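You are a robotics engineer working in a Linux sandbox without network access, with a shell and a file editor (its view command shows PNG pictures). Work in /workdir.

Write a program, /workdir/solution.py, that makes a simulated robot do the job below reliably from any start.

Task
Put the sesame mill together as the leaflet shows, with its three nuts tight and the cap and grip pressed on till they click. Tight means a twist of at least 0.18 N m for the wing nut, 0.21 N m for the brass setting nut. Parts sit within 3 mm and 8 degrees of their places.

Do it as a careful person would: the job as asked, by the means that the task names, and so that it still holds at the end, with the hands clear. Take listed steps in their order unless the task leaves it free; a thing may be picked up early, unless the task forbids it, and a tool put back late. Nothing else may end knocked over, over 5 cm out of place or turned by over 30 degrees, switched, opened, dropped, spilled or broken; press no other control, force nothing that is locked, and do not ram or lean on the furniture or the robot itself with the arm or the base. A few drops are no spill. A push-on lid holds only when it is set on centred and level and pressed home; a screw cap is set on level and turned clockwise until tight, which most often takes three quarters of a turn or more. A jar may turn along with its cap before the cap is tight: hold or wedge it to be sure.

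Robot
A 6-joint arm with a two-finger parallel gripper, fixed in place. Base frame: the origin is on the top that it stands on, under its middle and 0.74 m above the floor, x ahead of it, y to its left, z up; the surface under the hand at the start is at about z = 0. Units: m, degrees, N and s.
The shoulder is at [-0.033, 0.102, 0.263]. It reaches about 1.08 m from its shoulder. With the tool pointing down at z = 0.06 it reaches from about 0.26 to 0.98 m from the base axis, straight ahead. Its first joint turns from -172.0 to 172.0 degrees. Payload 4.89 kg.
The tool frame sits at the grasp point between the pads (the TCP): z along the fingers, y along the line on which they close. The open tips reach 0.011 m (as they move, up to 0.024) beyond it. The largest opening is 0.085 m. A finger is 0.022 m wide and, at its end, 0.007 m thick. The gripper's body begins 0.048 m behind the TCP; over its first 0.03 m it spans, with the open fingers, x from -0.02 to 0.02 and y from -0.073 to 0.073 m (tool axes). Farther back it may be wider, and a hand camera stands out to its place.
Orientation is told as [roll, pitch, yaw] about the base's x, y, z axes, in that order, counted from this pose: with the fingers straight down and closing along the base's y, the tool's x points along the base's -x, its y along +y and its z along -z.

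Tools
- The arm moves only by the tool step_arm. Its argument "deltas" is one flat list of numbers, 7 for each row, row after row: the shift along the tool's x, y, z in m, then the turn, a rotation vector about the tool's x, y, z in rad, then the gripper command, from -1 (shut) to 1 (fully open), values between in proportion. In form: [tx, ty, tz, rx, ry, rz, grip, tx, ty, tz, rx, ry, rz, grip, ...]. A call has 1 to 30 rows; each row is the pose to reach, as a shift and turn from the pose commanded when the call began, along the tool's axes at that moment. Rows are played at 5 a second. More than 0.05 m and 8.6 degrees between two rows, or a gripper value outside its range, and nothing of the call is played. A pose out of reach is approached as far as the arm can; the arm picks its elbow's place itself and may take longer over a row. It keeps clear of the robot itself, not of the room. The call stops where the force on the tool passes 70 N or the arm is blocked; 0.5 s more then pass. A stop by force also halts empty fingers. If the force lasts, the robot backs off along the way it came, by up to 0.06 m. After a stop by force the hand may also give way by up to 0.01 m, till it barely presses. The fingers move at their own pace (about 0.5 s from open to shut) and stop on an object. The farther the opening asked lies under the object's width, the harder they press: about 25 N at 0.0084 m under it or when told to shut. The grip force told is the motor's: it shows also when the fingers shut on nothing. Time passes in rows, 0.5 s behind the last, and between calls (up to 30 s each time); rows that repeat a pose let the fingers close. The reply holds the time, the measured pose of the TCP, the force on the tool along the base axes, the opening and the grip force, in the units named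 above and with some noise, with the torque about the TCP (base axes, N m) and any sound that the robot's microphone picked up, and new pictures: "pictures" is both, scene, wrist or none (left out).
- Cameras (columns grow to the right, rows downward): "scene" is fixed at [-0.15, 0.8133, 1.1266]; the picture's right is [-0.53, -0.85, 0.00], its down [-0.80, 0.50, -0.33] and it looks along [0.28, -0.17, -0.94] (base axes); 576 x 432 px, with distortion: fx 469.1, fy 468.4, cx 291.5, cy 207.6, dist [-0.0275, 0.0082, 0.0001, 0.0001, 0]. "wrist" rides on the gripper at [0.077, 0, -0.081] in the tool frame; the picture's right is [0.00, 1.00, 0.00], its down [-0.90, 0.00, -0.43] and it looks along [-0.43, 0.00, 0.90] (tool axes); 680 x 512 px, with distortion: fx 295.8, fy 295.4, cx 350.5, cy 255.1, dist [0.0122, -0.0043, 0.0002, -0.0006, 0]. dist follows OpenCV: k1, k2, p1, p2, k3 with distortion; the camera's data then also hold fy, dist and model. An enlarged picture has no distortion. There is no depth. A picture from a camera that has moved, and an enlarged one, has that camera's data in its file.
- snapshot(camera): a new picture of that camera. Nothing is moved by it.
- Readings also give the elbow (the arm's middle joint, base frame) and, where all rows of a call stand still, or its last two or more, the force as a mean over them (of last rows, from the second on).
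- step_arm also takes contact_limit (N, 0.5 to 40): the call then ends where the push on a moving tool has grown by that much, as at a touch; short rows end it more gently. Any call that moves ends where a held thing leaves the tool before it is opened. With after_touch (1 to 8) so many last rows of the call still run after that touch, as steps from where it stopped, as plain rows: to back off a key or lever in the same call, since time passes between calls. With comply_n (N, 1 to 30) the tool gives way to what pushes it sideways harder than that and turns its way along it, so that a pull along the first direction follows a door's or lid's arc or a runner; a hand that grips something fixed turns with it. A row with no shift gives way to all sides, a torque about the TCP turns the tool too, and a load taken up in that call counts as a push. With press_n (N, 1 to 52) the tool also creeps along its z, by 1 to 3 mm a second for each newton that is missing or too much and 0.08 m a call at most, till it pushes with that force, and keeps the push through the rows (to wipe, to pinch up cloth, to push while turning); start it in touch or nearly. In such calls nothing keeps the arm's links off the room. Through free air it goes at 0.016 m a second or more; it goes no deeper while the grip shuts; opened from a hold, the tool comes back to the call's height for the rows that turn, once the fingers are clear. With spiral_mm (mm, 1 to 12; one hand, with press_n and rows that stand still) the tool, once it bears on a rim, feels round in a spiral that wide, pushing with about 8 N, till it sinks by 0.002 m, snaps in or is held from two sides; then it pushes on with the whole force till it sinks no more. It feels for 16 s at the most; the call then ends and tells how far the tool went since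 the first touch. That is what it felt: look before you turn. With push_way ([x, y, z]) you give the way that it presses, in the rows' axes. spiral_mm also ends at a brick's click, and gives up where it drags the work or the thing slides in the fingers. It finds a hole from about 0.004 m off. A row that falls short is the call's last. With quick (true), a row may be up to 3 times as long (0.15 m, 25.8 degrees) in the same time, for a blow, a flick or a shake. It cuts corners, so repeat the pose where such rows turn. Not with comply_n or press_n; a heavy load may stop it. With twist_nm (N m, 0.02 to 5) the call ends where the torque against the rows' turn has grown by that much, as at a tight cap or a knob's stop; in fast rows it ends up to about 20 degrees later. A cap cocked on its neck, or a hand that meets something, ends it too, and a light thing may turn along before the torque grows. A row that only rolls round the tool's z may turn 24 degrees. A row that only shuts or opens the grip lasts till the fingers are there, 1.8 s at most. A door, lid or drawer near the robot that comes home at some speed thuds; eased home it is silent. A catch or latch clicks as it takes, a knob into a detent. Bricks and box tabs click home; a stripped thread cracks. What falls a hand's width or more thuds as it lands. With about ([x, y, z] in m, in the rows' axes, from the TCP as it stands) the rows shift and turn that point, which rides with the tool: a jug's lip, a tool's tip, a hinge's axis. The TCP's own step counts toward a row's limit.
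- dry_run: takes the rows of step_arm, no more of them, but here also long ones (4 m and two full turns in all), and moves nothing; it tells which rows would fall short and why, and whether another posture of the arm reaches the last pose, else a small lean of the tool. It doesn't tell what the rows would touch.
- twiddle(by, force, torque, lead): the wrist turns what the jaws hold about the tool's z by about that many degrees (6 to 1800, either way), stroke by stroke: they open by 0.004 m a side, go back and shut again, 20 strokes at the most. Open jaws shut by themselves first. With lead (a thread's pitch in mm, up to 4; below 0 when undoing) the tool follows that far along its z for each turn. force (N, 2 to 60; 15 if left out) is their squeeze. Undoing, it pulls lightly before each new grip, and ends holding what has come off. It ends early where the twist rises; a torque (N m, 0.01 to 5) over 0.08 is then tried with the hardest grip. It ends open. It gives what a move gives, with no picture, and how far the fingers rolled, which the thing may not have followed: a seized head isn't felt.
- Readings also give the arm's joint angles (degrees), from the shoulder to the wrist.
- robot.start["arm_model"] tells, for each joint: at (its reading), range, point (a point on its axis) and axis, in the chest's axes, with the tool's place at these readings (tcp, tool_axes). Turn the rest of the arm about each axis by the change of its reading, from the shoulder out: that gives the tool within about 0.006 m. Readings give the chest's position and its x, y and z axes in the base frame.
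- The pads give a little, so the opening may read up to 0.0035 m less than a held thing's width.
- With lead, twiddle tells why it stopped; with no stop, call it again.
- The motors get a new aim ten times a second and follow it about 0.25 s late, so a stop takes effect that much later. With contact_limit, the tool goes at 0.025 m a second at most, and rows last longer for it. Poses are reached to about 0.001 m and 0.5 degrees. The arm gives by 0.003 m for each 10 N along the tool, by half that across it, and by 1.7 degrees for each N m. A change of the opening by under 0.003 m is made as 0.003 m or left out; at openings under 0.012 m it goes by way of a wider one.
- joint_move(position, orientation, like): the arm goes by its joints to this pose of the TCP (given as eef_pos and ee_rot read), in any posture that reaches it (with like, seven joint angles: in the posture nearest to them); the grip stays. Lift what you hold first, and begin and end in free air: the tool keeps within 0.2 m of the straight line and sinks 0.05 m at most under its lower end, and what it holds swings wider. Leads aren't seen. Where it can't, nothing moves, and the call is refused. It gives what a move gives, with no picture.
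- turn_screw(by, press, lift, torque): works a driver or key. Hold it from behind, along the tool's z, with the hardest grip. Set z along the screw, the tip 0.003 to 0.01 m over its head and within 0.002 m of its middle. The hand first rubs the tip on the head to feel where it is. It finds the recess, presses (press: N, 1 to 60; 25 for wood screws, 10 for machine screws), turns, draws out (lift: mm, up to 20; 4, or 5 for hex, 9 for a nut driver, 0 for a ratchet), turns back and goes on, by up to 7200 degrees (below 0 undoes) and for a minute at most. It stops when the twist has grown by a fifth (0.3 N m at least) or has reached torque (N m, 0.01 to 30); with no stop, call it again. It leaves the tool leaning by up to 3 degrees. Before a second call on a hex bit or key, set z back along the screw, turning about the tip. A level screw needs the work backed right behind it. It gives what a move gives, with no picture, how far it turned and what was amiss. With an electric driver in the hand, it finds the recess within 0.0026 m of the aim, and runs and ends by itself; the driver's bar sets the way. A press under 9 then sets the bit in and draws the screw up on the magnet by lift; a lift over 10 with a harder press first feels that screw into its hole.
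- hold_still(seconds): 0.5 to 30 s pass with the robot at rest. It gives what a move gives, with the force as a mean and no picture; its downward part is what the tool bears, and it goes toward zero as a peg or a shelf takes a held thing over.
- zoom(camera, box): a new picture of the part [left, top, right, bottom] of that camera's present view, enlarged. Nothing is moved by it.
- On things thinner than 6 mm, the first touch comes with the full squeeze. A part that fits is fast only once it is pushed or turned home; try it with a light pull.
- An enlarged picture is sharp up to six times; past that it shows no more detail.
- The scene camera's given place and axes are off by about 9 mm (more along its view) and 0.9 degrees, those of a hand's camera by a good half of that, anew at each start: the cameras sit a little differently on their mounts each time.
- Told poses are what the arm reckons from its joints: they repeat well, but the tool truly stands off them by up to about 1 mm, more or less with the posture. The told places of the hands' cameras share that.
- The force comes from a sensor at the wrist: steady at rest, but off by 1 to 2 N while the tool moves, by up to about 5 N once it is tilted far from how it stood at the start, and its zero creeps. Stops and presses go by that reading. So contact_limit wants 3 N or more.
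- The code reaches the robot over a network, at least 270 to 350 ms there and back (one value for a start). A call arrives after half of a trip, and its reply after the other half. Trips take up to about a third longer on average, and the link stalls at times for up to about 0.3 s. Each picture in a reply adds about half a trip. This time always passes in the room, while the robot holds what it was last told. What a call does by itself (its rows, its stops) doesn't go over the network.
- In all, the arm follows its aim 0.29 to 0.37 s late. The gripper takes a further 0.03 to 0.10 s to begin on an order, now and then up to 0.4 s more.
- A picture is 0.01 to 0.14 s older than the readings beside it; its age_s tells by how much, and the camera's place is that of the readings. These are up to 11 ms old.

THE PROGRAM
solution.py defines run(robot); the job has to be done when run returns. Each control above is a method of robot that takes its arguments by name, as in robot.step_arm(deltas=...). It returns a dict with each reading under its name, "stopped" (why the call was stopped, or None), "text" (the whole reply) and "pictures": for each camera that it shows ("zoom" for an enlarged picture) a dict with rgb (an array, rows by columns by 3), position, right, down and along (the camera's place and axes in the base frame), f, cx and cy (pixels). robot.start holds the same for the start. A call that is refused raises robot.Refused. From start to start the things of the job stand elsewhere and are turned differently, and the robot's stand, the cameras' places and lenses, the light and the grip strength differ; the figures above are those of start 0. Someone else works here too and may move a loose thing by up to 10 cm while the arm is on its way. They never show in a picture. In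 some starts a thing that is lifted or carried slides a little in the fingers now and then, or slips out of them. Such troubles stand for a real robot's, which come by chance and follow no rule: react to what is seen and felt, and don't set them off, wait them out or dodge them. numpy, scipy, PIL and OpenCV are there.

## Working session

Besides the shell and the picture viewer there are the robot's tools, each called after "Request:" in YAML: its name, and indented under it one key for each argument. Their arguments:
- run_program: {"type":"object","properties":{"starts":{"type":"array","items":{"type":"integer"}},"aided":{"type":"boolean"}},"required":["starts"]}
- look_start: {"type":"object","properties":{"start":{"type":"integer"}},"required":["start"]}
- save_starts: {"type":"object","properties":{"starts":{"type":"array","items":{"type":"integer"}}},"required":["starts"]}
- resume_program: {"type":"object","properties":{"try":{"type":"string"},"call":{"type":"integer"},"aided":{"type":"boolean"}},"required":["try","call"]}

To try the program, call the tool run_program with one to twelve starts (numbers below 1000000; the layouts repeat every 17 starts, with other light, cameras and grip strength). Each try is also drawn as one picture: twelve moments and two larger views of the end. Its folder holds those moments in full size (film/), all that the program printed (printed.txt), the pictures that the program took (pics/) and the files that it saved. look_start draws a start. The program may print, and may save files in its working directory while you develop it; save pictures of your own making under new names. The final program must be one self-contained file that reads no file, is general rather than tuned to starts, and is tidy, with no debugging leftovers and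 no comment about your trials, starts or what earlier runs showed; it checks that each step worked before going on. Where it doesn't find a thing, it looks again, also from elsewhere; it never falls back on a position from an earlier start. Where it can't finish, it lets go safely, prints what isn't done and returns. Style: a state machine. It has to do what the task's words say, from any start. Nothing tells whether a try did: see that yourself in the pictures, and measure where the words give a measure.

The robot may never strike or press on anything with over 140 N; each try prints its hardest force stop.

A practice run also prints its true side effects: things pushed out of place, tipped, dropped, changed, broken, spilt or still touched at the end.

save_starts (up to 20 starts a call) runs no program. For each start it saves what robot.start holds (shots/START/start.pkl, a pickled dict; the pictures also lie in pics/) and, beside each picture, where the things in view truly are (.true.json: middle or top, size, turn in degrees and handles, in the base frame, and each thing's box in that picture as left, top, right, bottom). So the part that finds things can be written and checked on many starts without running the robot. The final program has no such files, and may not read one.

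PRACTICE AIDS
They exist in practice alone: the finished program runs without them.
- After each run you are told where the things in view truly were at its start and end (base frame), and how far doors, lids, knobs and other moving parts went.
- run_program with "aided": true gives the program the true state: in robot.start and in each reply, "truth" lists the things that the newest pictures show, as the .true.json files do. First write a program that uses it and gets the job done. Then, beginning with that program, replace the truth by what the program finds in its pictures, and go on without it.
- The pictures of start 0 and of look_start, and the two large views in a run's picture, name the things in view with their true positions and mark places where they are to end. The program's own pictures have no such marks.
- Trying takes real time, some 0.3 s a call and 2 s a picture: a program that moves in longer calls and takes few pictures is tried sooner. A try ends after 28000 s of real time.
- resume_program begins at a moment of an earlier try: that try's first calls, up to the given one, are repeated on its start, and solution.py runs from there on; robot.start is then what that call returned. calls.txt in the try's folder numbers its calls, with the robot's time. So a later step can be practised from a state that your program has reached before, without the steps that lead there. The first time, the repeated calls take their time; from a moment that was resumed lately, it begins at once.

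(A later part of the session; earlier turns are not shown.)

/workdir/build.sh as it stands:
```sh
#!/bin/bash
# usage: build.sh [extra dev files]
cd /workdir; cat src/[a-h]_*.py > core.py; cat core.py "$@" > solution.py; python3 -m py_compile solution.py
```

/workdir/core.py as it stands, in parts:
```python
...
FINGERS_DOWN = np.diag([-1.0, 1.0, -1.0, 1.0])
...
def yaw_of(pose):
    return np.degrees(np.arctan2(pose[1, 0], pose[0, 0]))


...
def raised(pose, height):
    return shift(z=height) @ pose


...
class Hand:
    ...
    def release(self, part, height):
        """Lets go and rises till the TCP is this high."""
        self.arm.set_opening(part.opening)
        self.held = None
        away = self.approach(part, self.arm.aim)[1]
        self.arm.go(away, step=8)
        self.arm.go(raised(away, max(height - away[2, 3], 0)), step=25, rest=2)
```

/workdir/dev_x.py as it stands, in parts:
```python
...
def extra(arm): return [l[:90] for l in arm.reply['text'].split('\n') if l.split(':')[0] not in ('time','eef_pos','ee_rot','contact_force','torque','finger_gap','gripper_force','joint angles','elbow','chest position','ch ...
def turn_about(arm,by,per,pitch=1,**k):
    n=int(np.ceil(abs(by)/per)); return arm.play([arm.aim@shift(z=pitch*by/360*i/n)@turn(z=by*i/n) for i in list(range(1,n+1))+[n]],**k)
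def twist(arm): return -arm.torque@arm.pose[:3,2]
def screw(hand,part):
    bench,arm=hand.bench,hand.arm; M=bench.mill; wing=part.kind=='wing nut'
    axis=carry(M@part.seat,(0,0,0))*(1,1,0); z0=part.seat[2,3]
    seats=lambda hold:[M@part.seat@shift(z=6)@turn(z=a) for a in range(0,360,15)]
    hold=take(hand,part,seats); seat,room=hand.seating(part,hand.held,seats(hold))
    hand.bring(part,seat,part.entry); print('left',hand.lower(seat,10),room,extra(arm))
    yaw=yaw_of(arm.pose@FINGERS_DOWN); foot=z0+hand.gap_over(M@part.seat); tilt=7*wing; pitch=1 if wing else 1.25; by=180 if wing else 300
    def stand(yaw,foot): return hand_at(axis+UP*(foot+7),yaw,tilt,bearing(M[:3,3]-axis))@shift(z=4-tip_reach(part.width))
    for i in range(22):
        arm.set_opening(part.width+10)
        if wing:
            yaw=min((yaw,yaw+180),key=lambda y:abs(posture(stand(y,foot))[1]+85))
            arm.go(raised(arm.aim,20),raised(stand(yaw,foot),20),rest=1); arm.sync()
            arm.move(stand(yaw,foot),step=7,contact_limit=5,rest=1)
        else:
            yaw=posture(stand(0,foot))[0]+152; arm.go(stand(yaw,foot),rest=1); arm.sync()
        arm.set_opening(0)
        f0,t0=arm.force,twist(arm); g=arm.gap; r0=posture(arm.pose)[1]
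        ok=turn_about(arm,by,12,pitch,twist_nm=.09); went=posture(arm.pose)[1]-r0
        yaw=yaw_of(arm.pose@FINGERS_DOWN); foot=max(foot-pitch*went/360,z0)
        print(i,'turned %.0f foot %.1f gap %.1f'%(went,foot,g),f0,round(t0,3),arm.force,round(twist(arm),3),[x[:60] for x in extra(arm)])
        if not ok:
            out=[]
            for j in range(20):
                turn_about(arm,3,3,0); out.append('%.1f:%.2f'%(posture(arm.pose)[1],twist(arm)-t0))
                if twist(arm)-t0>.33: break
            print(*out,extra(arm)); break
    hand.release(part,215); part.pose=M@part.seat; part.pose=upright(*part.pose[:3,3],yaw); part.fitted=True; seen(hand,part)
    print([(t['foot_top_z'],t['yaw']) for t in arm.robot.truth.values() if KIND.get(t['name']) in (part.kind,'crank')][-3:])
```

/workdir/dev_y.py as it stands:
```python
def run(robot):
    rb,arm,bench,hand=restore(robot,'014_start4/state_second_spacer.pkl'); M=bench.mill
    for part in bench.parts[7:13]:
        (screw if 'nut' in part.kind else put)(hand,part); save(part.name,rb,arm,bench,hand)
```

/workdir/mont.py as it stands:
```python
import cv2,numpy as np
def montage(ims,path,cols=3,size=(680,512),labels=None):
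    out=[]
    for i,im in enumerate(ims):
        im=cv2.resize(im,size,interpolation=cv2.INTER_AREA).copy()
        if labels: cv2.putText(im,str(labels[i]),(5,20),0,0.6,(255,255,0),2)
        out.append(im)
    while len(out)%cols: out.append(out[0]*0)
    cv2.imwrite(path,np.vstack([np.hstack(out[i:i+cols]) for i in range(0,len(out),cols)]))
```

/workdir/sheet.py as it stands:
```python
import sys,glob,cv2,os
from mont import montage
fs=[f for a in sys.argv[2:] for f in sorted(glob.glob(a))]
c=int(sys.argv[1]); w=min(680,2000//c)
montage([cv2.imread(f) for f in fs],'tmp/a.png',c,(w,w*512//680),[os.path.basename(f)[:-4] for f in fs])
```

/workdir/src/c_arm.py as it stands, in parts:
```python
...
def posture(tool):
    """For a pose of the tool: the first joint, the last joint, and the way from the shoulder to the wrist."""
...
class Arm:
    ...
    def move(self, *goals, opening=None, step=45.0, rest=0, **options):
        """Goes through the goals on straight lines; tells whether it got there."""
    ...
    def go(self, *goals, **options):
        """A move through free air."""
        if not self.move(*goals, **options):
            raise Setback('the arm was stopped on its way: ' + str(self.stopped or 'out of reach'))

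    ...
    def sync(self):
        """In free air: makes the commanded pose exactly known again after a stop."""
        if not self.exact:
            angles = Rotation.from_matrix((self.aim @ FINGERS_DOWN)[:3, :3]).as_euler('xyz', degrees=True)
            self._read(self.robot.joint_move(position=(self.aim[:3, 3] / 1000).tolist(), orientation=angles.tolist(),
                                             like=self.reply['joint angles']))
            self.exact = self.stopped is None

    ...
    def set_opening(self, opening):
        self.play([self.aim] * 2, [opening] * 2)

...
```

Request:
resume_program:
  try: "014_start4"
  call: 194
  aided: true

```text
start 4: the program crashed; ended at 660 s after 98 calls; force stops 0; side effects: none; picture: runs/019_start4/film.png
truly, at the start (base frame, m): meal drawer middle [0.322, 0.489, 0.017], turned -108.0 degrees; short brass bush middle [0.067, 0.678, 0.007], turned -90.0 degrees; lower grinding disc middle [0.101, 0.906, 0.006], turned -76.0 degrees; mill runner middle [0.138, 0.795, 0.033], turned -73.0 degrees; mill housing middle [0.219, 0.954, 0.022], turned -71.0 degrees; white spacer middle [0.079, 0.22, 0.006], turned -56.0 degrees; white spacer middle [0.394, 0.284, 0.006], turned -96.0 degrees; steel hopper middle [0.277, 0.722, 0.016], turned -88.0 degrees; mill crank middle [0.386, 0.37, 0.012], turned -93.0 degrees; blue collar middle [0.272, 0.319, 0.004], turned -128.0 degrees; wing nut middle [0.331, 0.397, 0.01], turned -118.0 degrees; wing nut middle [0.318, 0.335, 0.01], turned -89.0 degrees; crank grip middle [0.212, 0.425, 0.018], turned -98.0 degrees; brass setting nut middle [0.071, 0.58, 0.007], turned -77.0 degrees; axle cap middle [0.256, 0.384, 0.008], turned -77.0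 degrees
truly, at the end (base frame, m): meal drawer middle [0.239, 0.6, 0.025], turned -90.0 degrees; lower grinding disc middle [0.25, 0.6, 0.06], turned 90.0 degrees; mill runner middle [0.25, 0.6, 0.1], turned -90.0 degrees; mill housing middle [0.25, 0.6, 0.076], turned 90.0 degrees; white spacer middle [0.25, 0.536, 0.068], turned 180.0 degrees; white spacer middle [0.25, 0.663, 0.068], turned 120.0 degrees; steel hopper middle [0.277, 0.722, 0.016], turned -88.0 degrees; mill crank middle [0.386, 0.37, 0.012], turned -93.0 degrees; blue collar middle [0.272, 0.319, 0.004], turned -128.0 degrees; wing nut middle [0.25, 0.536, 0.083], turned -129.0 degrees; wing nut middle [0.318, 0.335, 0.01], turned -89.0 degrees; crank grip middle [0.212, 0.425, 0.018], turned -98.0 degrees; brass setting nut middle [0.071, 0.58, 0.007], turned -77.0 degrees; axle cap middle [0.256, 0.384, 0.008], turned -77.0 degrees; mill leaflet middle [0.54, 0.638, 0.133], turned -95.0 degrees
spect first wing nut [ 0.28  0.1  -0.11  0.34 -1.29] 0.81
left -0.20411546985353368 10.445956195677613 []
0 turned 180 foot 79.3 gap 14.0 [-1.   0.3  0.6] 0.004 [-0.4  0.3  0.4] 0.03 []
1 turned 180 foot 78.8 gap 14.0 [-0.4 -0.1  0.9] 0.013 [-0.6 -0.5  0.7] 0.037 []
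2 turned 180 foot 78.3 gap 14.0 [ 0.1 -0.1  0.6] 0.043 [-2.9 -2.2  1.4] 0.069 []
3 turned 180 foot 77.8 gap 13.7 [-0.7  0.7  0.8] 0.047 [-2.4 -2.7  1.1] 0.066 []
4 turned 180 foot 77.3 gap 13.7 [-0.1  0.1  0.7] 0.031 [-2.  -3.3  0.5] 0.046 []
5 turned 180 foot 76.8 gap 13.7 [ 0.3 -0.4  1.1] 0.047 [-1.8 -2.8  0.9] 0.062 []
6 turned 180 foot 76.3 gap 13.7 [ 0.3 -0.6  1. ] 0.046 [-1.7 -2.9  0.6] 0.065 []
7 turned 180 foot 75.8 gap 13.7 [ 1.3 -0.7  1. ] 0.056 [-3.4 -1.7  1. ] 0.071 []
8 turned 180 foot 75.3 gap 13.7 [ 2.4 -1.3  0.5] 0.016 [-1.2 -3.2  0.4] 0.062 []
9 turned 180 foot 74.8 gap 13.7 [ 1.9 -0.5  0. ] 0.026 [-1.4 -2.7  0.4] 0.071 []
10 turned 179 foot 74.3 gap 13.7 [ 0.8 -0.9  0.9] 0.031 [-1.8 -3.5  0.7] 0.039 []
11 turned 160 foot 74.0 gap 13.7 [ 2.  -1.   0.4] 0.032 [0.1 0.5 0.9] -0.086 ['stopped in row 16: the torque grew by the amount asked; the ']
157.1:0.11 160.1:0.13 163.0:0.12 166.0:0.13 169.2:0.16 172.1:0.15 175.1:0.12 175.2:0.06 175.4:0.10 175.3:0.06 175.6:0.08 175.3:0.02 175.6:-0.01 175.3:-0.00 175.5:0.02 175.5:0.02 175.2:0.00 175.4:-0.01 175.2:0.09 175.5:-0.00 []
  seated first wing nut [-1.15 -0.9  -3.  ] 0.65
[([0.016, 0.035], -118.0), ([0.095, 0.115], -120.0), ([0.074, 0.093], -129.0)]
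STATE first wing nut call 290
Traceback (most recent call last):
  File "solution.py", line 1219, in run
    (screw if 'nut' in part.kind else put)(hand,part); save(part.name,rb,arm,bench,hand)
    ~~~~~~~~~~~~~~~~~~~~~~~~~~~~~~~~~~~~~~^^^^^^^^^^^
  File "solution.py", line 1191, in screw
    hold=take(hand,part,seats); seat,room=hand.seating(part,hand.held,seats(hold))
  File "solution.py", line 1153, in take
    if hand.pick(part,hold): break
       ~~~~~~~~~^^^^^^^^^^^
  File "solution.py", line 1029, in pick
    self.travel(self.approach(part, part.pose @ hold)[0], opening=part.opening)
                                    ~~~~~~~~~~^~~~~~
ValueError: matmul: Input operand 1 does not have enough dimensions (has 0, gufunc core with signature (n?,k),(k,m?)->(n?,m?) requires 1)
```

```bash
cd /workdir; python3 - <<'E'
s=open('dev_x.py').read()
a=s.index("    for i in range(22):"); b=s.index("    hand.release(part,215); part.pose=M@part.seat; part.pose=upright")
s=s[:a]+'''    tight=False
    for i in range(22):
        arm.set_opening(part.width+10)
        if wing:
            yaw=min((yaw,yaw+180),key=lambda y:abs(posture(stand(y,foot))[1]+75))
            arm.go(raised(arm.aim,20),raised(stand(yaw,foot),20),rest=1); arm.sync()
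            arm.move(stand(yaw,foot),step=7,contact_limit=5,rest=1)
        else:
            yaw=posture(stand(0,foot))[0]+152; arm.go(stand(yaw,foot),rest=1); arm.sync()
        t00=twist(arm); arm.set_opening(0)
        f0,t0=arm.force,twist(arm); g=arm.gap; r0=posture(arm.pose)[1]
        if tight:
            out=[]
            for j in range(30):
                turn_about(arm,3,3,0); out.append('%.0f:%.2f'%(posture(arm.pose)[1],twist(arm)-t00))
                if twist(arm)-t00>.33: break
            print(*out,extra(arm),arm.gap,arm.force); break
        tight=not turn_about(arm,min(by,165-r0),12,pitch,twist_nm=.09); went=posture(arm.pose)[1]-r0
        yaw=yaw_of(arm.pose@FINGERS_DOWN); foot=max(foot-pitch*went/360,z0)
        print(i,'turned %.0f foot %.1f gap %.1f'%(went,foot,g),round(t00,2),round(t0,2),arm.force,round(twist(arm),2),[x[:40] for x in extra(arm)])
'''+s[b:]
open('dev_x.py','w').write(s)
E
./build.sh dev_base.py dev_x.py dev_y.py
```

```text
(no output)
```

Request:
resume_program:
  try: "014_start4"
  call: 194
  aided: true

```text
start 4: the program ran to its end; ended at 1203 s after 313 calls; force stops 0; side effects: none; picture: runs/020_start4/film.png
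truly, at the start (base frame, m): meal drawer middle [0.322, 0.489, 0.017], turned -108.0 degrees; short brass bush middle [0.067, 0.678, 0.007], turned -90.0 degrees; lower grinding disc middle [0.101, 0.906, 0.006], turned -76.0 degrees; mill runner middle [0.138, 0.795, 0.033], turned -73.0 degrees; mill housing middle [0.219, 0.954, 0.022], turned -71.0 degrees; white spacer middle [0.079, 0.22, 0.006], turned -56.0 degrees; white spacer middle [0.394, 0.284, 0.006], turned -96.0 degrees; steel hopper middle [0.277, 0.722, 0.016], turned -88.0 degrees; mill crank middle [0.386, 0.37, 0.012], turned -93.0 degrees; blue collar middle [0.272, 0.319, 0.004], turned -128.0 degrees; wing nut middle [0.331, 0.397, 0.01], turned -118.0 degrees; wing nut middle [0.318, 0.335, 0.01], turned -89.0 degrees; crank grip middle [0.212, 0.425, 0.018], turned -98.0 degrees; brass setting nut middle [0.071, 0.58, 0.007], turned -77.0 degrees; axle cap middle [0.256, 0.384, 0.008], turned -77.0 degrees
truly, at the end (base frame, m): meal drawer middle [0.239, 0.6, 0.025], turned -90.0 degrees; lower grinding disc middle [0.25, 0.6, 0.06], turned 90.0 degrees; mill runner middle [0.25, 0.6, 0.1], turned -90.0 degrees; mill housing middle [0.25, 0.6, 0.076], turned 90.0 degrees; white spacer middle [0.25, 0.536, 0.068], turned 180.0 degrees; white spacer middle [0.25, 0.663, 0.068], turned 120.0 degrees; steel hopper middle [0.25, 0.6, 0.102], turned -90.0 degrees; mill crank middle [0.25, 0.566, 0.134], turned -91.0 degrees; blue collar middle [0.25, 0.6, 0.138], turned -77.0 degrees; wing nut middle [0.25, 0.536, 0.083], turned -143.0 degrees; wing nut middle [0.25, 0.664, 0.083], turned -138.0 degrees; crank grip middle [0.212, 0.425, 0.018], turned -98.0 degrees; brass setting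 nut middle [0.25, 0.6, 0.149], turned -61.0 degrees; axle cap middle [0.256, 0.384, 0.008], turned -77.0 degrees; mill leaflet middle [0.54, 0.638, 0.133], turned -95.0 degrees
ed in row 16: the torque grew by th']
-19:0.12 -16:0.12 -13:0.14 -10:0.17 -8:0.19 -4:0.19 -1:0.17 2:0.15 5:0.12 8:0.09 11:0.10 14:0.06 17:0.05 20:0.02 23:-0.01 26:-0.05 29:-0.01 32:0.23 34:0.23 37:0.27 40:0.29 43:0.34 [] 13.700000000000001 [ 3.1 -4.2 -0.2]
  seated second wing nut [ 0.66  0.22 -1.05] 0.63
[([0.016, 0.035], -89.0), ([0.095, 0.114], -121.0), ([0.074, 0.093], -138.0)]
STATE second wing nut call 401
  confirm hopper [-0.15  0.26  0.01] 0.77
   picked tcp [-21.82 143.73  53.1 ] gap 3.1 F [ 0.3 -1.9 -2.7] T [ 0.22 -0.13  0.22] None
  inspect hopper [-0.09  0.42  0.06  0.01  0.  ] 0.69
  lowered, left 1.4 room 11.3 None
  seated hopper [-1.09  0.09  1.27] 0.85
STATE hopper call 416
  confirm crank [-0.27  0.79  0.  ] 0.8
   picked tcp [ 135.48 -226.86   41.9 ] gap 14.0 F [-0.2 -1.1 -1.7] T [ 0.18 -0.03  0.01] None
  inspect crank [-0.44 -0.18  0.22 -0.13  0.41] 0.75
  lowered, left 12.0 room 6.0 stopped in row 11: the force o
  seated crank [ 0.32  0.8  -1.7 ] 0.43
STATE crank call 431
  confirm blue collar [-0.18  0.66  0.  ] 0.82
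   picked tcp [  21.55 -280.81   41.2 ] gap 21.3 F [-0.1 -0.7 -0.8] T [ 0.11 -0.01 -0.01] None
  inspect blue collar [ 0.28 -0.   -0.    0.42 -0.  ] 0.8
  lowered, left -0.1 room 5.2 None
  seated blue collar [-0.2  -0.59  2.94] 0.84
STATE blue collar call 449
  confirm brass setting nut [-0.41  0.21  0.  ] 0.65
   picked tcp [-179.7   -20.28   41.9 ] gap 31.9 F [ 0.1 -0.8 -1.7] T [ 0.13  0.01 -0.01] None
  inspect brass setting nut [ 0.11  0.1   0.04 -0.07  0.  ] 0.62
left 1.5460992311332973 15.579472135714958 ['stopped in row 7: the force on the tool changed by as much as was asked; the commanded pos']
0 turned 300 foot 148.5 gap 31.9 0.01 -0.0 [ 0.4 -1.3  1.8] 0.04 []
1 turned 300 foot 147.5 gap 31.9 0.0 0.0 [ 0.2 -0.8 -0.8] 0.02 []
2 turned 300 foot 146.4 gap 31.9 -0.0 0.02 [ 0.2 -0.7 -0.9] 0.03 []
3 turned 300 foot 145.4 gap 31.9 0.01 0.01 [ 0.5 -0.6 -1.4] 0.03 []
4 turned 300 foot 144.3 gap 31.9 -0.0 -0.0 [ 0.5 -0.7 -1.2] -0.01 []
5 turned 300 foot 143.3 gap 31.9 0.01 0.01 [ 0.3 -1.3 -1.3] 0.02 []
6 turned 300 foot 142.3 gap 31.9 0.01 0.01 [ 0.1 -0.5 -0.5] 0.02 []
7 turned 22 foot 142.2 gap 31.9 0.01 0.01 [-1.  -1.2 -1. ] -0.06 ['stopped in row 4: the torque grew by the']
-149:0.09 -146:0.14 -143:0.17 -140:0.25 -138:0.25 -135:0.30 -132:0.38 [] 31.099999999999998 [-0.2 -1.6 -0.9]
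  seated brass setting nut [ 0.86 -0.11  2.33] 0.85
[([0.122, 0.146], -91.0), ([0.142, 0.156], -61.0)]
STATE brass setting nut call 507
```

```bash
cd /workdir; head -34 runs/020_start4/printed.txt | cut -c1-330 | grep -v "^[1-9] turned 180"; python3 sheet.py 5 'runs/020_start4/d0*.jpg' 
```

```text
  confirm first wing nut [ 0.71 -0.35  0.  ] 0.78
   picked tcp [  81.75 -203.53   41.9 ] gap 14.0 F [-0.1  0.  -0.6] T [ 0.   -0.01 -0.01] None
  inspect first wing nut [ 0.39  0.11 -0.1   0.2  -1.2 ] 0.78
left -0.1994455048004795 10.381780983040953 ['stopped in row 5: the force on the tool changed by as much as was asked; the commanded pos']
0 turned 171 foot 79.3 gap 14.0 0.01 0.0 [-1.6 -2.5  0.8] 0.04 []
2 turned 179 foot 78.3 gap 14.0 0.01 0.04 [-0.5 -0.4  0.6] 0.03 []
10 turned 180 foot 74.3 gap 13.2 0.0 0.04 [-0.6  0.5  0.2] 0.06 []
11 turned 169 foot 74.0 gap 13.2 0.0 0.02 [-0.3  0.4  1.3] -0.09 ['stopped in row 16: the torque grew by th']
-23:0.00 -20:0.14 -17:0.16 -15:0.17 -11:0.15 -8:0.17 -6:0.17 -2:0.14 1:0.06 4:0.08 7:0.06 10:0.04 13:0.02 16:0.01 19:-0.02 22:-0.00 25:0.19 28:0.25 30:0.29 34:0.31 37:0.31 40:0.36 [] 14.0 [-0.4  0.4  0.4]
  seated first wing nut [ 0.24 -0.13  0.33] 0.59
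[([0.016, 0.035], -118.0), ([0.095, 0.114], -120.0), ([0.074, 0.093], -143.0)]
STATE first wing nut call 300
  confirm second wing nut [-0.63  0.16 -0.  ] 0.8
   picked tcp [  67.03 -264.75   42.3 ] gap 14.0 F [ 0.1 -0.1 -0.5] T [ 0.03  0.01 -0.03] None
  inspect second wing nut [ 0.1   0.14 -0.08  0.3  -0.65] 0.9
left -0.17673584631269534 10.566007769857418 []
0 turned 162 foot 79.4 gap 14.0 0.02 0.01 [ 0.4 -0.3 -0.3] -0.02 []
1 turned 179 foot 78.9 gap 14.0 0.01 0.02 [ 0.3 -0.2 -0.6] 0.04 []
9 turned 179 foot 74.9 gap 13.2 0.01 0.0 [ 3.1 -3.2 -0.2] 0.04 []
```

View /workdir/tmp/a.png

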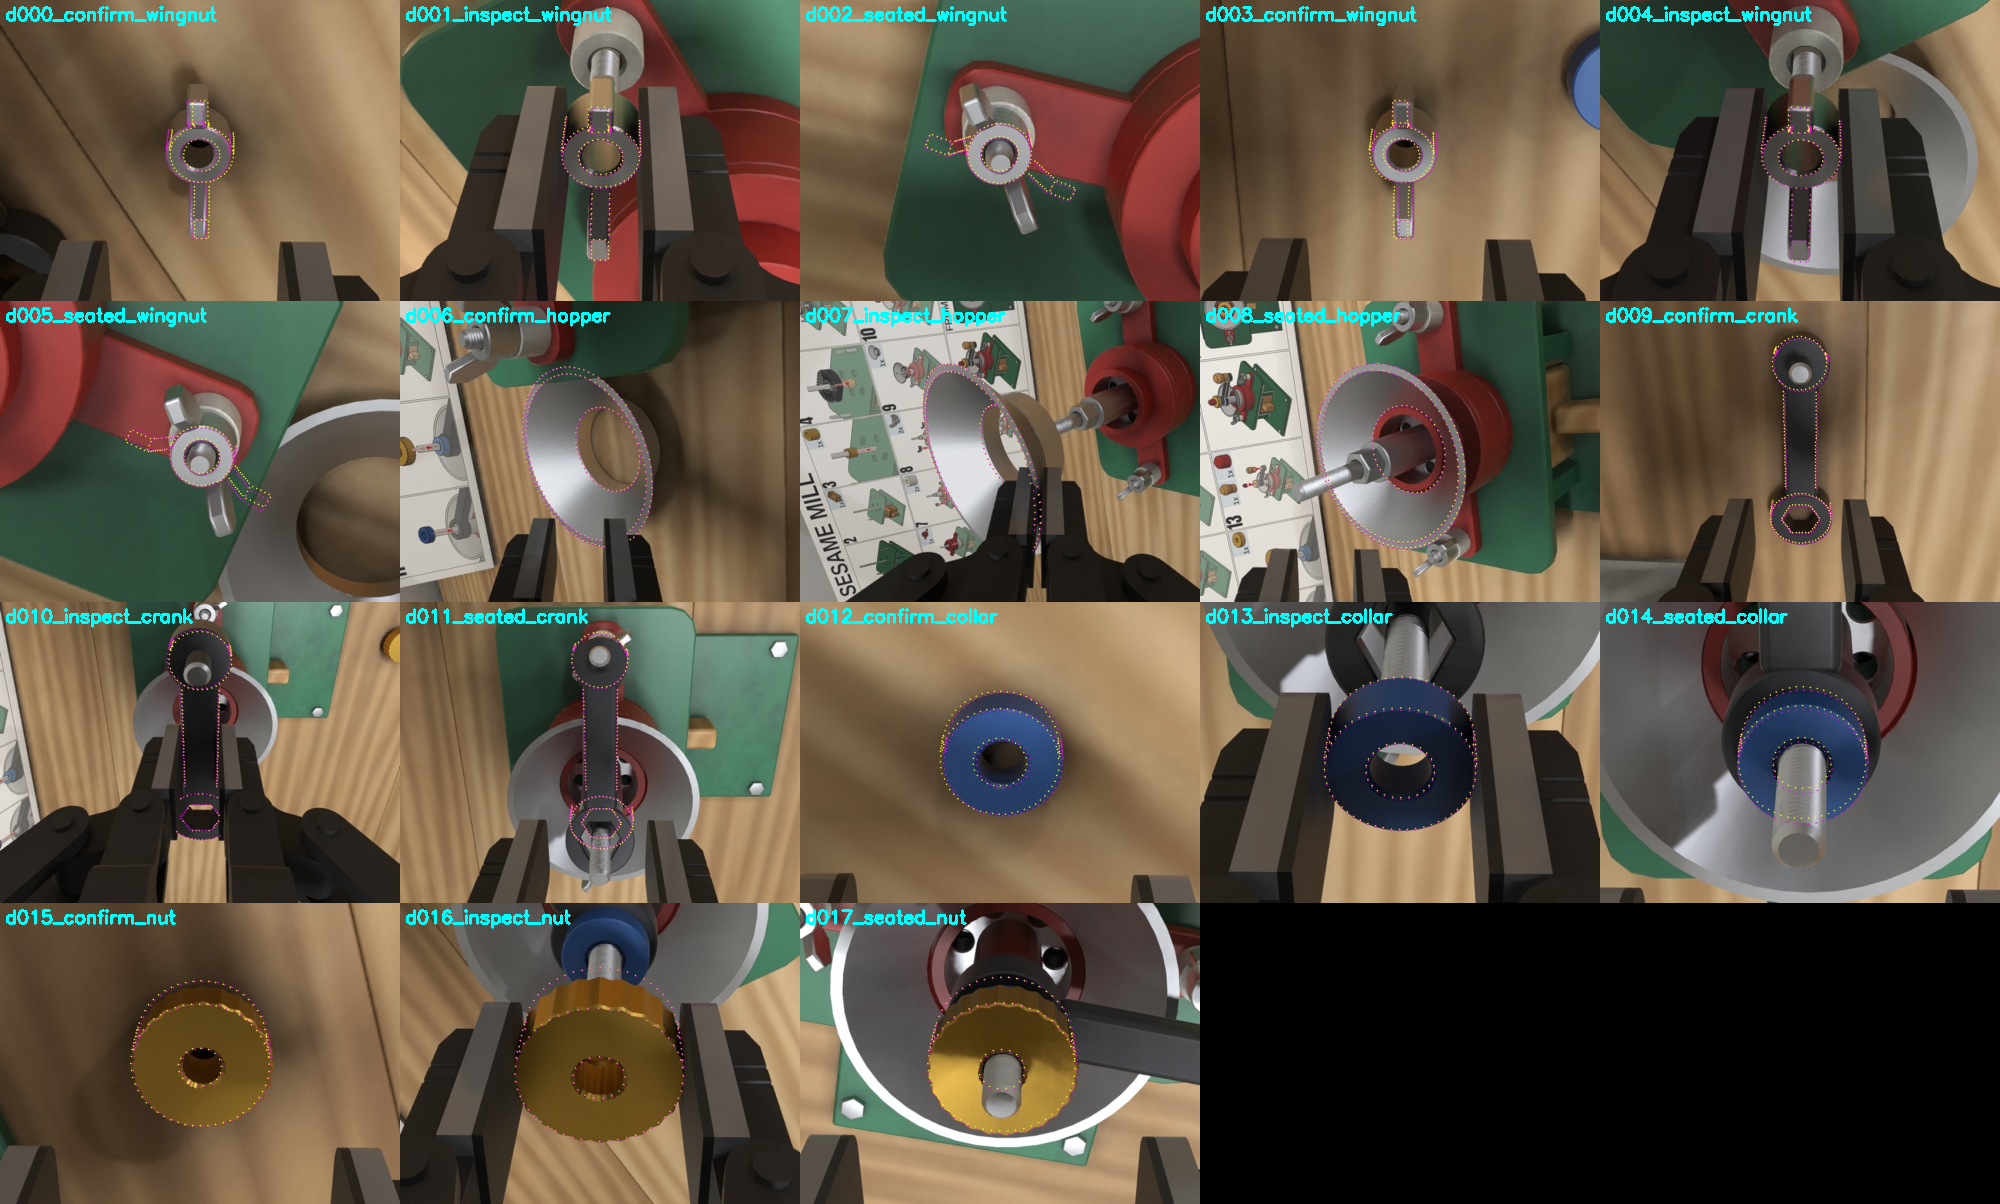

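```bash
cd /workdir; ls; cat build.sh; wc -l src/* dev_*.py; cat src/a_geom.py
```

```text
__pycache__
ba.py
build.sh
cal.py
core.py
dev_base.py
dev_probe.py
dev_reach.py
dev_survey.py
dev_x.py
dev_y.py
devlib.py
fit0.py
lib0.py
mont.py
pics
rect.py
runs
sheet.py
shots
solution.py
src
start0
t1.py
t2.py
t3.py
t4.py
tmp
#!/bin/bash
# usage: build.sh [extra dev files]
cd /workdir; cat src/[a-h]_*.py > core.py; cat core.py "$@" > solution.py; python3 -m py_compile solution.py
  328 src/a_geom.py
  240 src/b_vision.py
  176 src/c_arm.py
  121 src/d_scene.py
   80 src/e_parts.py
  142 src/f_hand.py
   57 dev_base.py
   43 dev_probe.py
   19 dev_reach.py
   24 dev_survey.py
   72 dev_x.py
    4 dev_y.py
 1306 total
"""Puts the sesame mill together as its leaflet shows.

Lengths are in mm and angles in degrees. A pose is a 4 x 4 matrix in the robot's base frame.
"""
from functools import cached_property, lru_cache

import cv2
import numpy as np
from scipy.optimize import least_squares
from scipy.spatial.transform import Rotation

# ---------------------------------------------------------------- poses

UP = np.array([0.0, 0.0, 1.0])
FINGERS_DOWN = np.diag([-1.0, 1.0, -1.0, 1.0])


def shift(x=0.0, y=0.0, z=0.0):
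    pose = np.eye(4)
    pose[:3, 3] = x, y, z
    return pose


def turn(x=0.0, y=0.0, z=0.0):
    """The pose turned by this rotation vector."""
    pose = np.eye(4)
    pose[:3, :3] = cv2.Rodrigues(np.radians([x, y, z], dtype=float))[0]
    return pose


def upright(x, y, z=0.0, yaw=0.0):
    return shift(x, y, z) @ turn(z=yaw)


def inverse(pose):
    back = np.eye(4)
    back[:3, :3] = pose[:3, :3].T
    back[:3, 3] = -pose[:3, :3].T @ pose[:3, 3]
    return back


def carry(pose, points):
    return np.asarray(points, float) @ pose[:3, :3].T + pose[:3, 3]


def turn_vector(pose):
    return np.degrees(Rotation.from_matrix(pose[:3, :3]).as_rotvec())


def yaw_of(pose):
    return np.degrees(np.arctan2(pose[1, 0], pose[0, 0]))


def tilt_of(pose):
    return np.degrees(np.arccos(np.clip(pose[2, 2], -1, 1)))


def wrap(angle, period=360.0):
    return (angle + period / 2) % period - period / 2


def heading(angle):
    return np.array([np.cos(np.radians(angle)), np.sin(np.radians(angle)), 0.0])


def bearing(vector):
    return np.degrees(np.arctan2(vector[1], vector[0]))


def length(vector):
    return np.linalg.norm(vector, axis=-1)


def apart(one, other):
    """Level distance between two poses."""
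    return length(one[:2, 3] - other[:2, 3])


# ---------------------------------------------------------------- shapes

def oblong(x0, x1, y0, y1):
    return [(x0, y0), (x1, y0), (x1, y1), (x0, y1)]


def hexagon(across_flats):
    return [tuple(heading(30 + 60 * k)[:2] * across_flats / np.sqrt(3)) for k in range(6)]


class Shape:
    """A thing's solid, and the edges that show in a picture of it, in its own frame (z up from its foot).

    period is the turn about z after which it looks the same; 0 for a round thing.
    """

    def __init__(self, pitch, period=0):
        self.pitch, self.period = pitch, period
        self.points, self.tangents = np.zeros((0, 3)), np.zeros((0, 3))
        self.lathes, self.blocks, self.walls = [], [], []

    def _add(self, points, tangents):
        self.points, self.tangents = np.vstack([self.points, points]), np.vstack([self.tangents, tangents])
        return self

    def ring(self, radius, z, at=(0, 0), span=(0, 360)):
        count = max(int(np.radians(span[1] - span[0]) * radius / self.pitch), int((span[1] - span[0]) / 30), 2)
        angle = np.radians(span[0] + (np.arange(count) + 0.5) * (span[1] - span[0]) / count)
        cos, sin = np.cos(angle), np.sin(angle)
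        return self._add(np.c_[at[0] + radius * cos, at[1] + radius * sin, z + 0 * cos], np.c_[-sin, cos, 0 * cos])

    def line(self, start, end):
        start, span = np.array(start, float), np.subtract(end, start)
        count = max(round(length(span) / self.pitch), 2)
        along = (np.arange(count)[:, None] + 0.5) / count
        return self._add(start + span * along, np.tile(span / length(span), (count, 1)))

    def outline(self, corners, z):
        for start, end in zip(corners, corners[1:] + corners[:1]):
            self.line((*start, z), (*end, z))
        return self

    def lathe(self, profile, at=(0, 0), bore=0.0, silhouette=True):
        """A turned solid; profile lists (radius, z) from the foot up, bore is a radius or such a list."""
        radii, heights = np.array(profile, float).T
        bores = np.array([(bore, 0)] if np.isscalar(bore) else bore, float).T
        self.lathes.append((np.array(at, float), radii, heights, bores))
        for (r0, z0), (r1, z1) in zip(profile, profile[1:]):
            if silhouette and z1 - z0 > 1:
                count = max(round((z1 - z0) / self.pitch), 2)
                for part in (np.arange(count) + 0.5) / count:
                    self.walls.append((*at, r0 + (r1 - r0) * part, z0 + (z1 - z0) * part, (r1 - r0) / (z1 - z0)))
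        return self

    def block(self, x0, x1, y0, y1, z0, z1):
        self.blocks.append((np.array([x0 + x1, y0 + y1, z0 + z1]) / 2, np.abs([x1 - x0, y1 - y0, z1 - z0]) / 2))
        return self

    def contains(self, points, skin=0.0):
        """Which points lie in the solid, at least skin under its surface."""
        inside = np.zeros(points.shape[:-1], bool)
        z = points[..., 2]
        for at, radii, heights, bores in self.lathes:
            radius = np.hypot(points[..., 0] - at[0], points[..., 1] - at[1])
            bore = np.interp(z, bores[1], bores[0])
            inside |= ((z > heights[0] + skin) & (z < heights[-1] - skin)
                       & (radius < np.interp(z, heights, radii) - skin) & ((radius > bore + skin) | (bore == 0)))
        for middle, half in self.blocks:
            inside |= (np.abs(points - middle) < half - skin).all(-1)
        return inside

    def edges(self, eye):
        """Points and directions of the fixed edges, and of the round walls' outlines as seen from eye."""
        if not self.walls:
            return self.points, self.tangents
        x, y, radius, z, slope = np.array(self.walls).T
        cos = (radius + slope * (eye[2] - z)) / np.maximum(np.hypot(eye[0] - x, eye[1] - y), 1e-6)
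        shown = np.abs(cos) < 0.95
        points, tangents = [self.points], [self.tangents]
        for side in (-1, 1):
            angle = np.arctan2(eye[1] - y, eye[0] - x) + side * np.arccos(np.clip(cos, -1, 1))
            points.append(np.c_[x + radius * np.cos(angle), y + radius * np.sin(angle), z][shown])
            tangents.append(np.c_[slope * np.cos(angle), slope * np.sin(angle), np.ones_like(z)][shown])
        return np.vstack(points), np.vstack(tangents)

    @cached_property
    def bounds(self):
        corners = [middle + side * half for middle, half in self.blocks for side in (-1, 1)]
        for at, radii, heights, _ in self.lathes:
            corners += [(*(at - radii.max()), heights[0]), (*(at + radii.max()), heights[-1])]
        return np.min(corners, 0), np.max(corners, 0)

    @cached_property
    def cloud(self):
        """Points all over the surface, for measuring clearances."""
        points = []
        for at, radii, heights, _ in self.lathes:
            for z in np.linspace(heights[0], heights[-1], int((heights[-1] - heights[0]) / 6) + 2):
                radius = np.interp(z, heights, radii)
                angles = np.linspace(0, 360, max(int(1.3 * radius), 8), endpoint=False)
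                points += [heading(angle) * radius + (*at, z) for angle in angles]
        for middle, half in self.blocks:
            axes = [np.linspace(-size, size, int(size / 3) + 2) for size in half]
            grid = np.stack(np.meshgrid(*axes), -1).reshape(-1, 3)
            points += list(grid[(np.abs(grid) > half - 1e-6).any(1)] + middle)
        return np.array(points)

    def distance(self, points):
        """Least distance from the points to the blocks of this shape; below 0 inside one."""
        least = np.inf
        for middle, half in self.blocks:
            out = np.abs(points - middle) - half
            least = np.min(length(np.maximum(out, 0)) + np.minimum(out.max(1), 0), initial=least)
        return least


# The mill's frame lies on the table under the axle; the drawer goes in along +x.
PLATE_TOP, DECK_TOP, STUD_TOP, AXLE_TOP = 8.0, 54.0, 90.0, 168.5
DECK_SIDE, STUD_OFFSET, CRANK_THROW = 82.0, 64.0, 72.0


def mill_shape():
    shape = Shape(3.0, 360)
    shape.block(-49.5, 58, -DECK_SIDE, DECK_SIDE, 46, DECK_TOP).block(-124, 64, -60, 60, 0, PLATE_TOP)
    shape.lathe([(4, DECK_TOP), (4, AXLE_TOP)], silhouette=False).ring(3.1, AXLE_TOP)
    shape.line((-49.3, -64, 53.6), (-49.3, 64, 53.6)).line((57.8, -64, 53.6), (57.8, 64, 53.6))
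    shape.line((-123.8, -58, 7.7), (-123.8, 58, 7.7))
    for side in (-1, 1):
        shape.block(-48, 56, 27 * side, 42 * side, PLATE_TOP, 46)
        shape.lathe([(3, DECK_TOP), (3, STUD_TOP)], at=(0, STUD_OFFSET * side), silhouette=False)
        shape.ring(4.75, 53.4, at=(0, 19 * side)).ring(2.2, STUD_TOP, at=(0, STUD_OFFSET * side))
        shape.line((-32, 81.9 * side, 53.6), (40, 81.9 * side, 53.6))
        shape.line((-118, 59.8 * side, 7.7), (-55, 59.8 * side, 7.7))
    return shape


def ring_shape(radius, bore, height, pitch=1.2):
    shape = Shape(pitch).lathe([(radius, 0), (radius, height)], bore=bore)
    return shape.ring(radius - 0.2, height - 0.1).ring(bore + 0.5, height - 0.2).ring(radius - 0.1, 0.1)


def drawer_shape():
    """Its frame lies under the middle of the box, with the handle toward -x."""
    shape = Shape(2.5, 360).block(-48, 48, -26, 26, 0, 4).block(-72, -48, -7, 7, 10, 31)
    for side in (-1, 1):
        shape.block(-48, 48, 22 * side, 26 * side, 0, 34).block(44 * side, 48 * side, -26, 26, 0, 34)
        shape.line((-45, 25.6 * side, 33.4), (45, 25.6 * side, 33.4))
        shape.line((-41, 22.2 * side, 33.4), (41, 22.2 * side, 33.4))
        shape.line((47.6 * side, -23, 33.4), (47.6 * side, 23, 33.4))
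        shape.line((44.2 * side, -19, 33.4), (44.2 * side, 19, 33.4))
        shape.line((-70, 6.7 * side, 30.5), (-50, 6.7 * side, 30.5))
        shape.line((-46, 25.8 * side, 0.3), (46, 25.8 * side, 0.3))
    return shape.line((-71.6, -5, 30.5), (-71.6, 5, 30.5))


def disc_shape():
    """Its flats face along y."""
    shape = Shape(1.8, 180).lathe([(25, 0), (25, 11.8)], bore=8.7, silhouette=False).ring(8.9, 11.8)
    for side in (-1, 1):
        shape.block(20 * side, 26 * side, -10, 10, 0, 11.8)
        shape.ring(27.8, 11.8, span=(90 + 90 * side - 60, 90 + 90 * side + 60))
        shape.line((-12, 24.9 * side, 11.8), (12, 24.9 * side, 11.8))
        for angle in (54, 126):
            shape.line(heading(angle) * 11 * side + 11.8 * UP, heading(angle) * 26 * side + 11.8 * UP)
    return shape


def runner_shape():
    """Two flats of its hexagon face along x."""
    shape = Shape(1.6, 60).lathe([(28, 0), (28, 12)]).lathe([(10, 12), (10, 54)])
    shape.lathe([(7, 54), (7, 67)], bore=4.4, silhouette=False)
    shape.ring(27.8, 11.9).ring(9.8, 53.9).ring(4.7, 66.9).outline(hexagon(13.7), 66.9)
    for k in range(6):
        shape.ring(3.7, 11.9, at=heading(60 * k)[:2] * 15)
    return shape


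def housing_shape():
    """Its ears lie along x."""
    shape = Shape(2.5, 180).lathe([(35, 0), (35, 31)], bore=[(30, 26), (18, 26.1)])
    shape.lathe([(22, 31), (22, 44)], bore=18).ring(21.8, 43.9).ring(18.2, 43.9).ring(34.8, 30.8)
    for side in (-1, 1):
        shape.block(35 * side, 75 * side, -11, 11, 0, 8).ring(3.8, 7.8, at=(STUD_OFFSET * side, 0))
        shape.line((74.8 * side, -5, 7.8), (74.8 * side, 5, 7.8))
        for edge in (-10.8, 10.8):
            shape.line((37 * side, edge, 7.8), (68 * side, edge, 7.8))
    return shape


def wing_nut_shape():
    """Its wings lie along x."""
    shape = Shape(0.9, 180).lathe([(7, 0), (7, 11)], bore=3.3).ring(6.8, 11).ring(3.9, 11)
    for side in (-1, 1):
        shape.block(6 * side, 12 * side, -1.7, 1.7, 3, 11).block(11 * side, 17 * side, -1.7, 1.7, 9, 19)
        shape.outline(oblong(11.4 * side, 16.2 * side, -1.5, 1.5), 19)
        for edge in (-1.6, 1.6):
            shape.line((7.2 * side, edge, 11.6), (11.2 * side, edge, 18.6))
    return shape


def hopper_shape():
    shape = Shape(3.0).lathe([(25.5, 0), (25.5, 12), (45, 32)], bore=[(22.7, 12), (42, 32)], silhouette=False)
    return shape.ring(45, 32).ring(42, 32).ring(22.7, 12)


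def crank_shape():
    """Its frame lies under the hub, with the arm along +x."""
    end = (CRANK_THROW, 0)
    shape = Shape(1.6, 360).lathe([(14, 0), (14, 12)], bore=8).block(13, 63, -7, 7, 2, 10)
    shape.lathe([(10.5, 0), (10.5, 12)], at=end).lathe([(3.8, 12), (3.8, 24)], at=end, silhouette=False)
    shape.ring(13.8, 11.9).ring(10.3, 11.9, at=end).outline(hexagon(15.3), 11.9)
    return shape.line((15, -6.6, 9.6), (61, -6.6, 9.6)).line((15, 6.6, 9.6), (61, 6.6, 9.6))


def cap_shape():
    return Shape(1.0).lathe([(8, 0), (8, 9), (7.4, 13.5), (4, 16)]).ring(4, 16).ring(7.9, 9).ring(7.9, 0.1)


def grip_shape():
    shape = Shape(1.5).lathe([(11, 0), (11, 11), (13.5, 22), (13.5, 28), (10, 34)])
    return shape.ring(10, 34).ring(13.5, 25).ring(10.9, 0.1)


MILL = mill_shape()
SHAPES = {
    'drawer': drawer_shape(), 'bush': ring_shape(8, 4.3, 13), 'disc': disc_shape(), 'runner': runner_shape(),
    'housing': housing_shape(), 'spacer': ring_shape(8, 3.3, 12), 'wing nut': wing_nut_shape(),
    'hopper': hopper_shape(), 'crank': crank_shape(), 'collar': ring_shape(11, 4.4, 8),
    'nut': ring_shape(15.9, 4.4, 14, 1.8), 'cap': cap_shape(), 'grip': grip_shape()}


def tip_reach(gap):
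    """How far the fingertips stand beyond the TCP at this opening."""
    return np.sqrt(57.15 ** 2 - (gap / 2 - 6) ** 2) - 32.85


@lru_cache(maxsize=64)
def hand_shape(gap, whole=True):
    """The fingers at this opening in the tool frame; whole adds the body, the camera and the wrist."""
    shape, tip, half = Shape(3.0), tip_reach(gap), gap / 2
    for side in (-1, 1):
        shape.block(-11, 11, half * side, (half + 7.5) * side, tip - 38, tip)
        shape.block(-11, 11, half * side, (half + 14) * side, tip - 38, tip - 12)
        shape.block(-19, 19, half * side, (half + 31) * side, tip - 62, tip - 36)
        shape.block(-19, 19, 8 * side, (48 + gap / 3.4) * side, -52, -38)
        shape.block(-20, 20, 0, (62.5 + gap / 8.1) * side, -100, -48)
    if whole:
        shape.block(-38, 38, -38, 38, -150, -78).block(-62, 60, -22, 22, -150, -100)
        shape.block(55, 100, -24, 24, -125, -80).block(-55, 55, -55, 55, -300, -150)
    return shape
```

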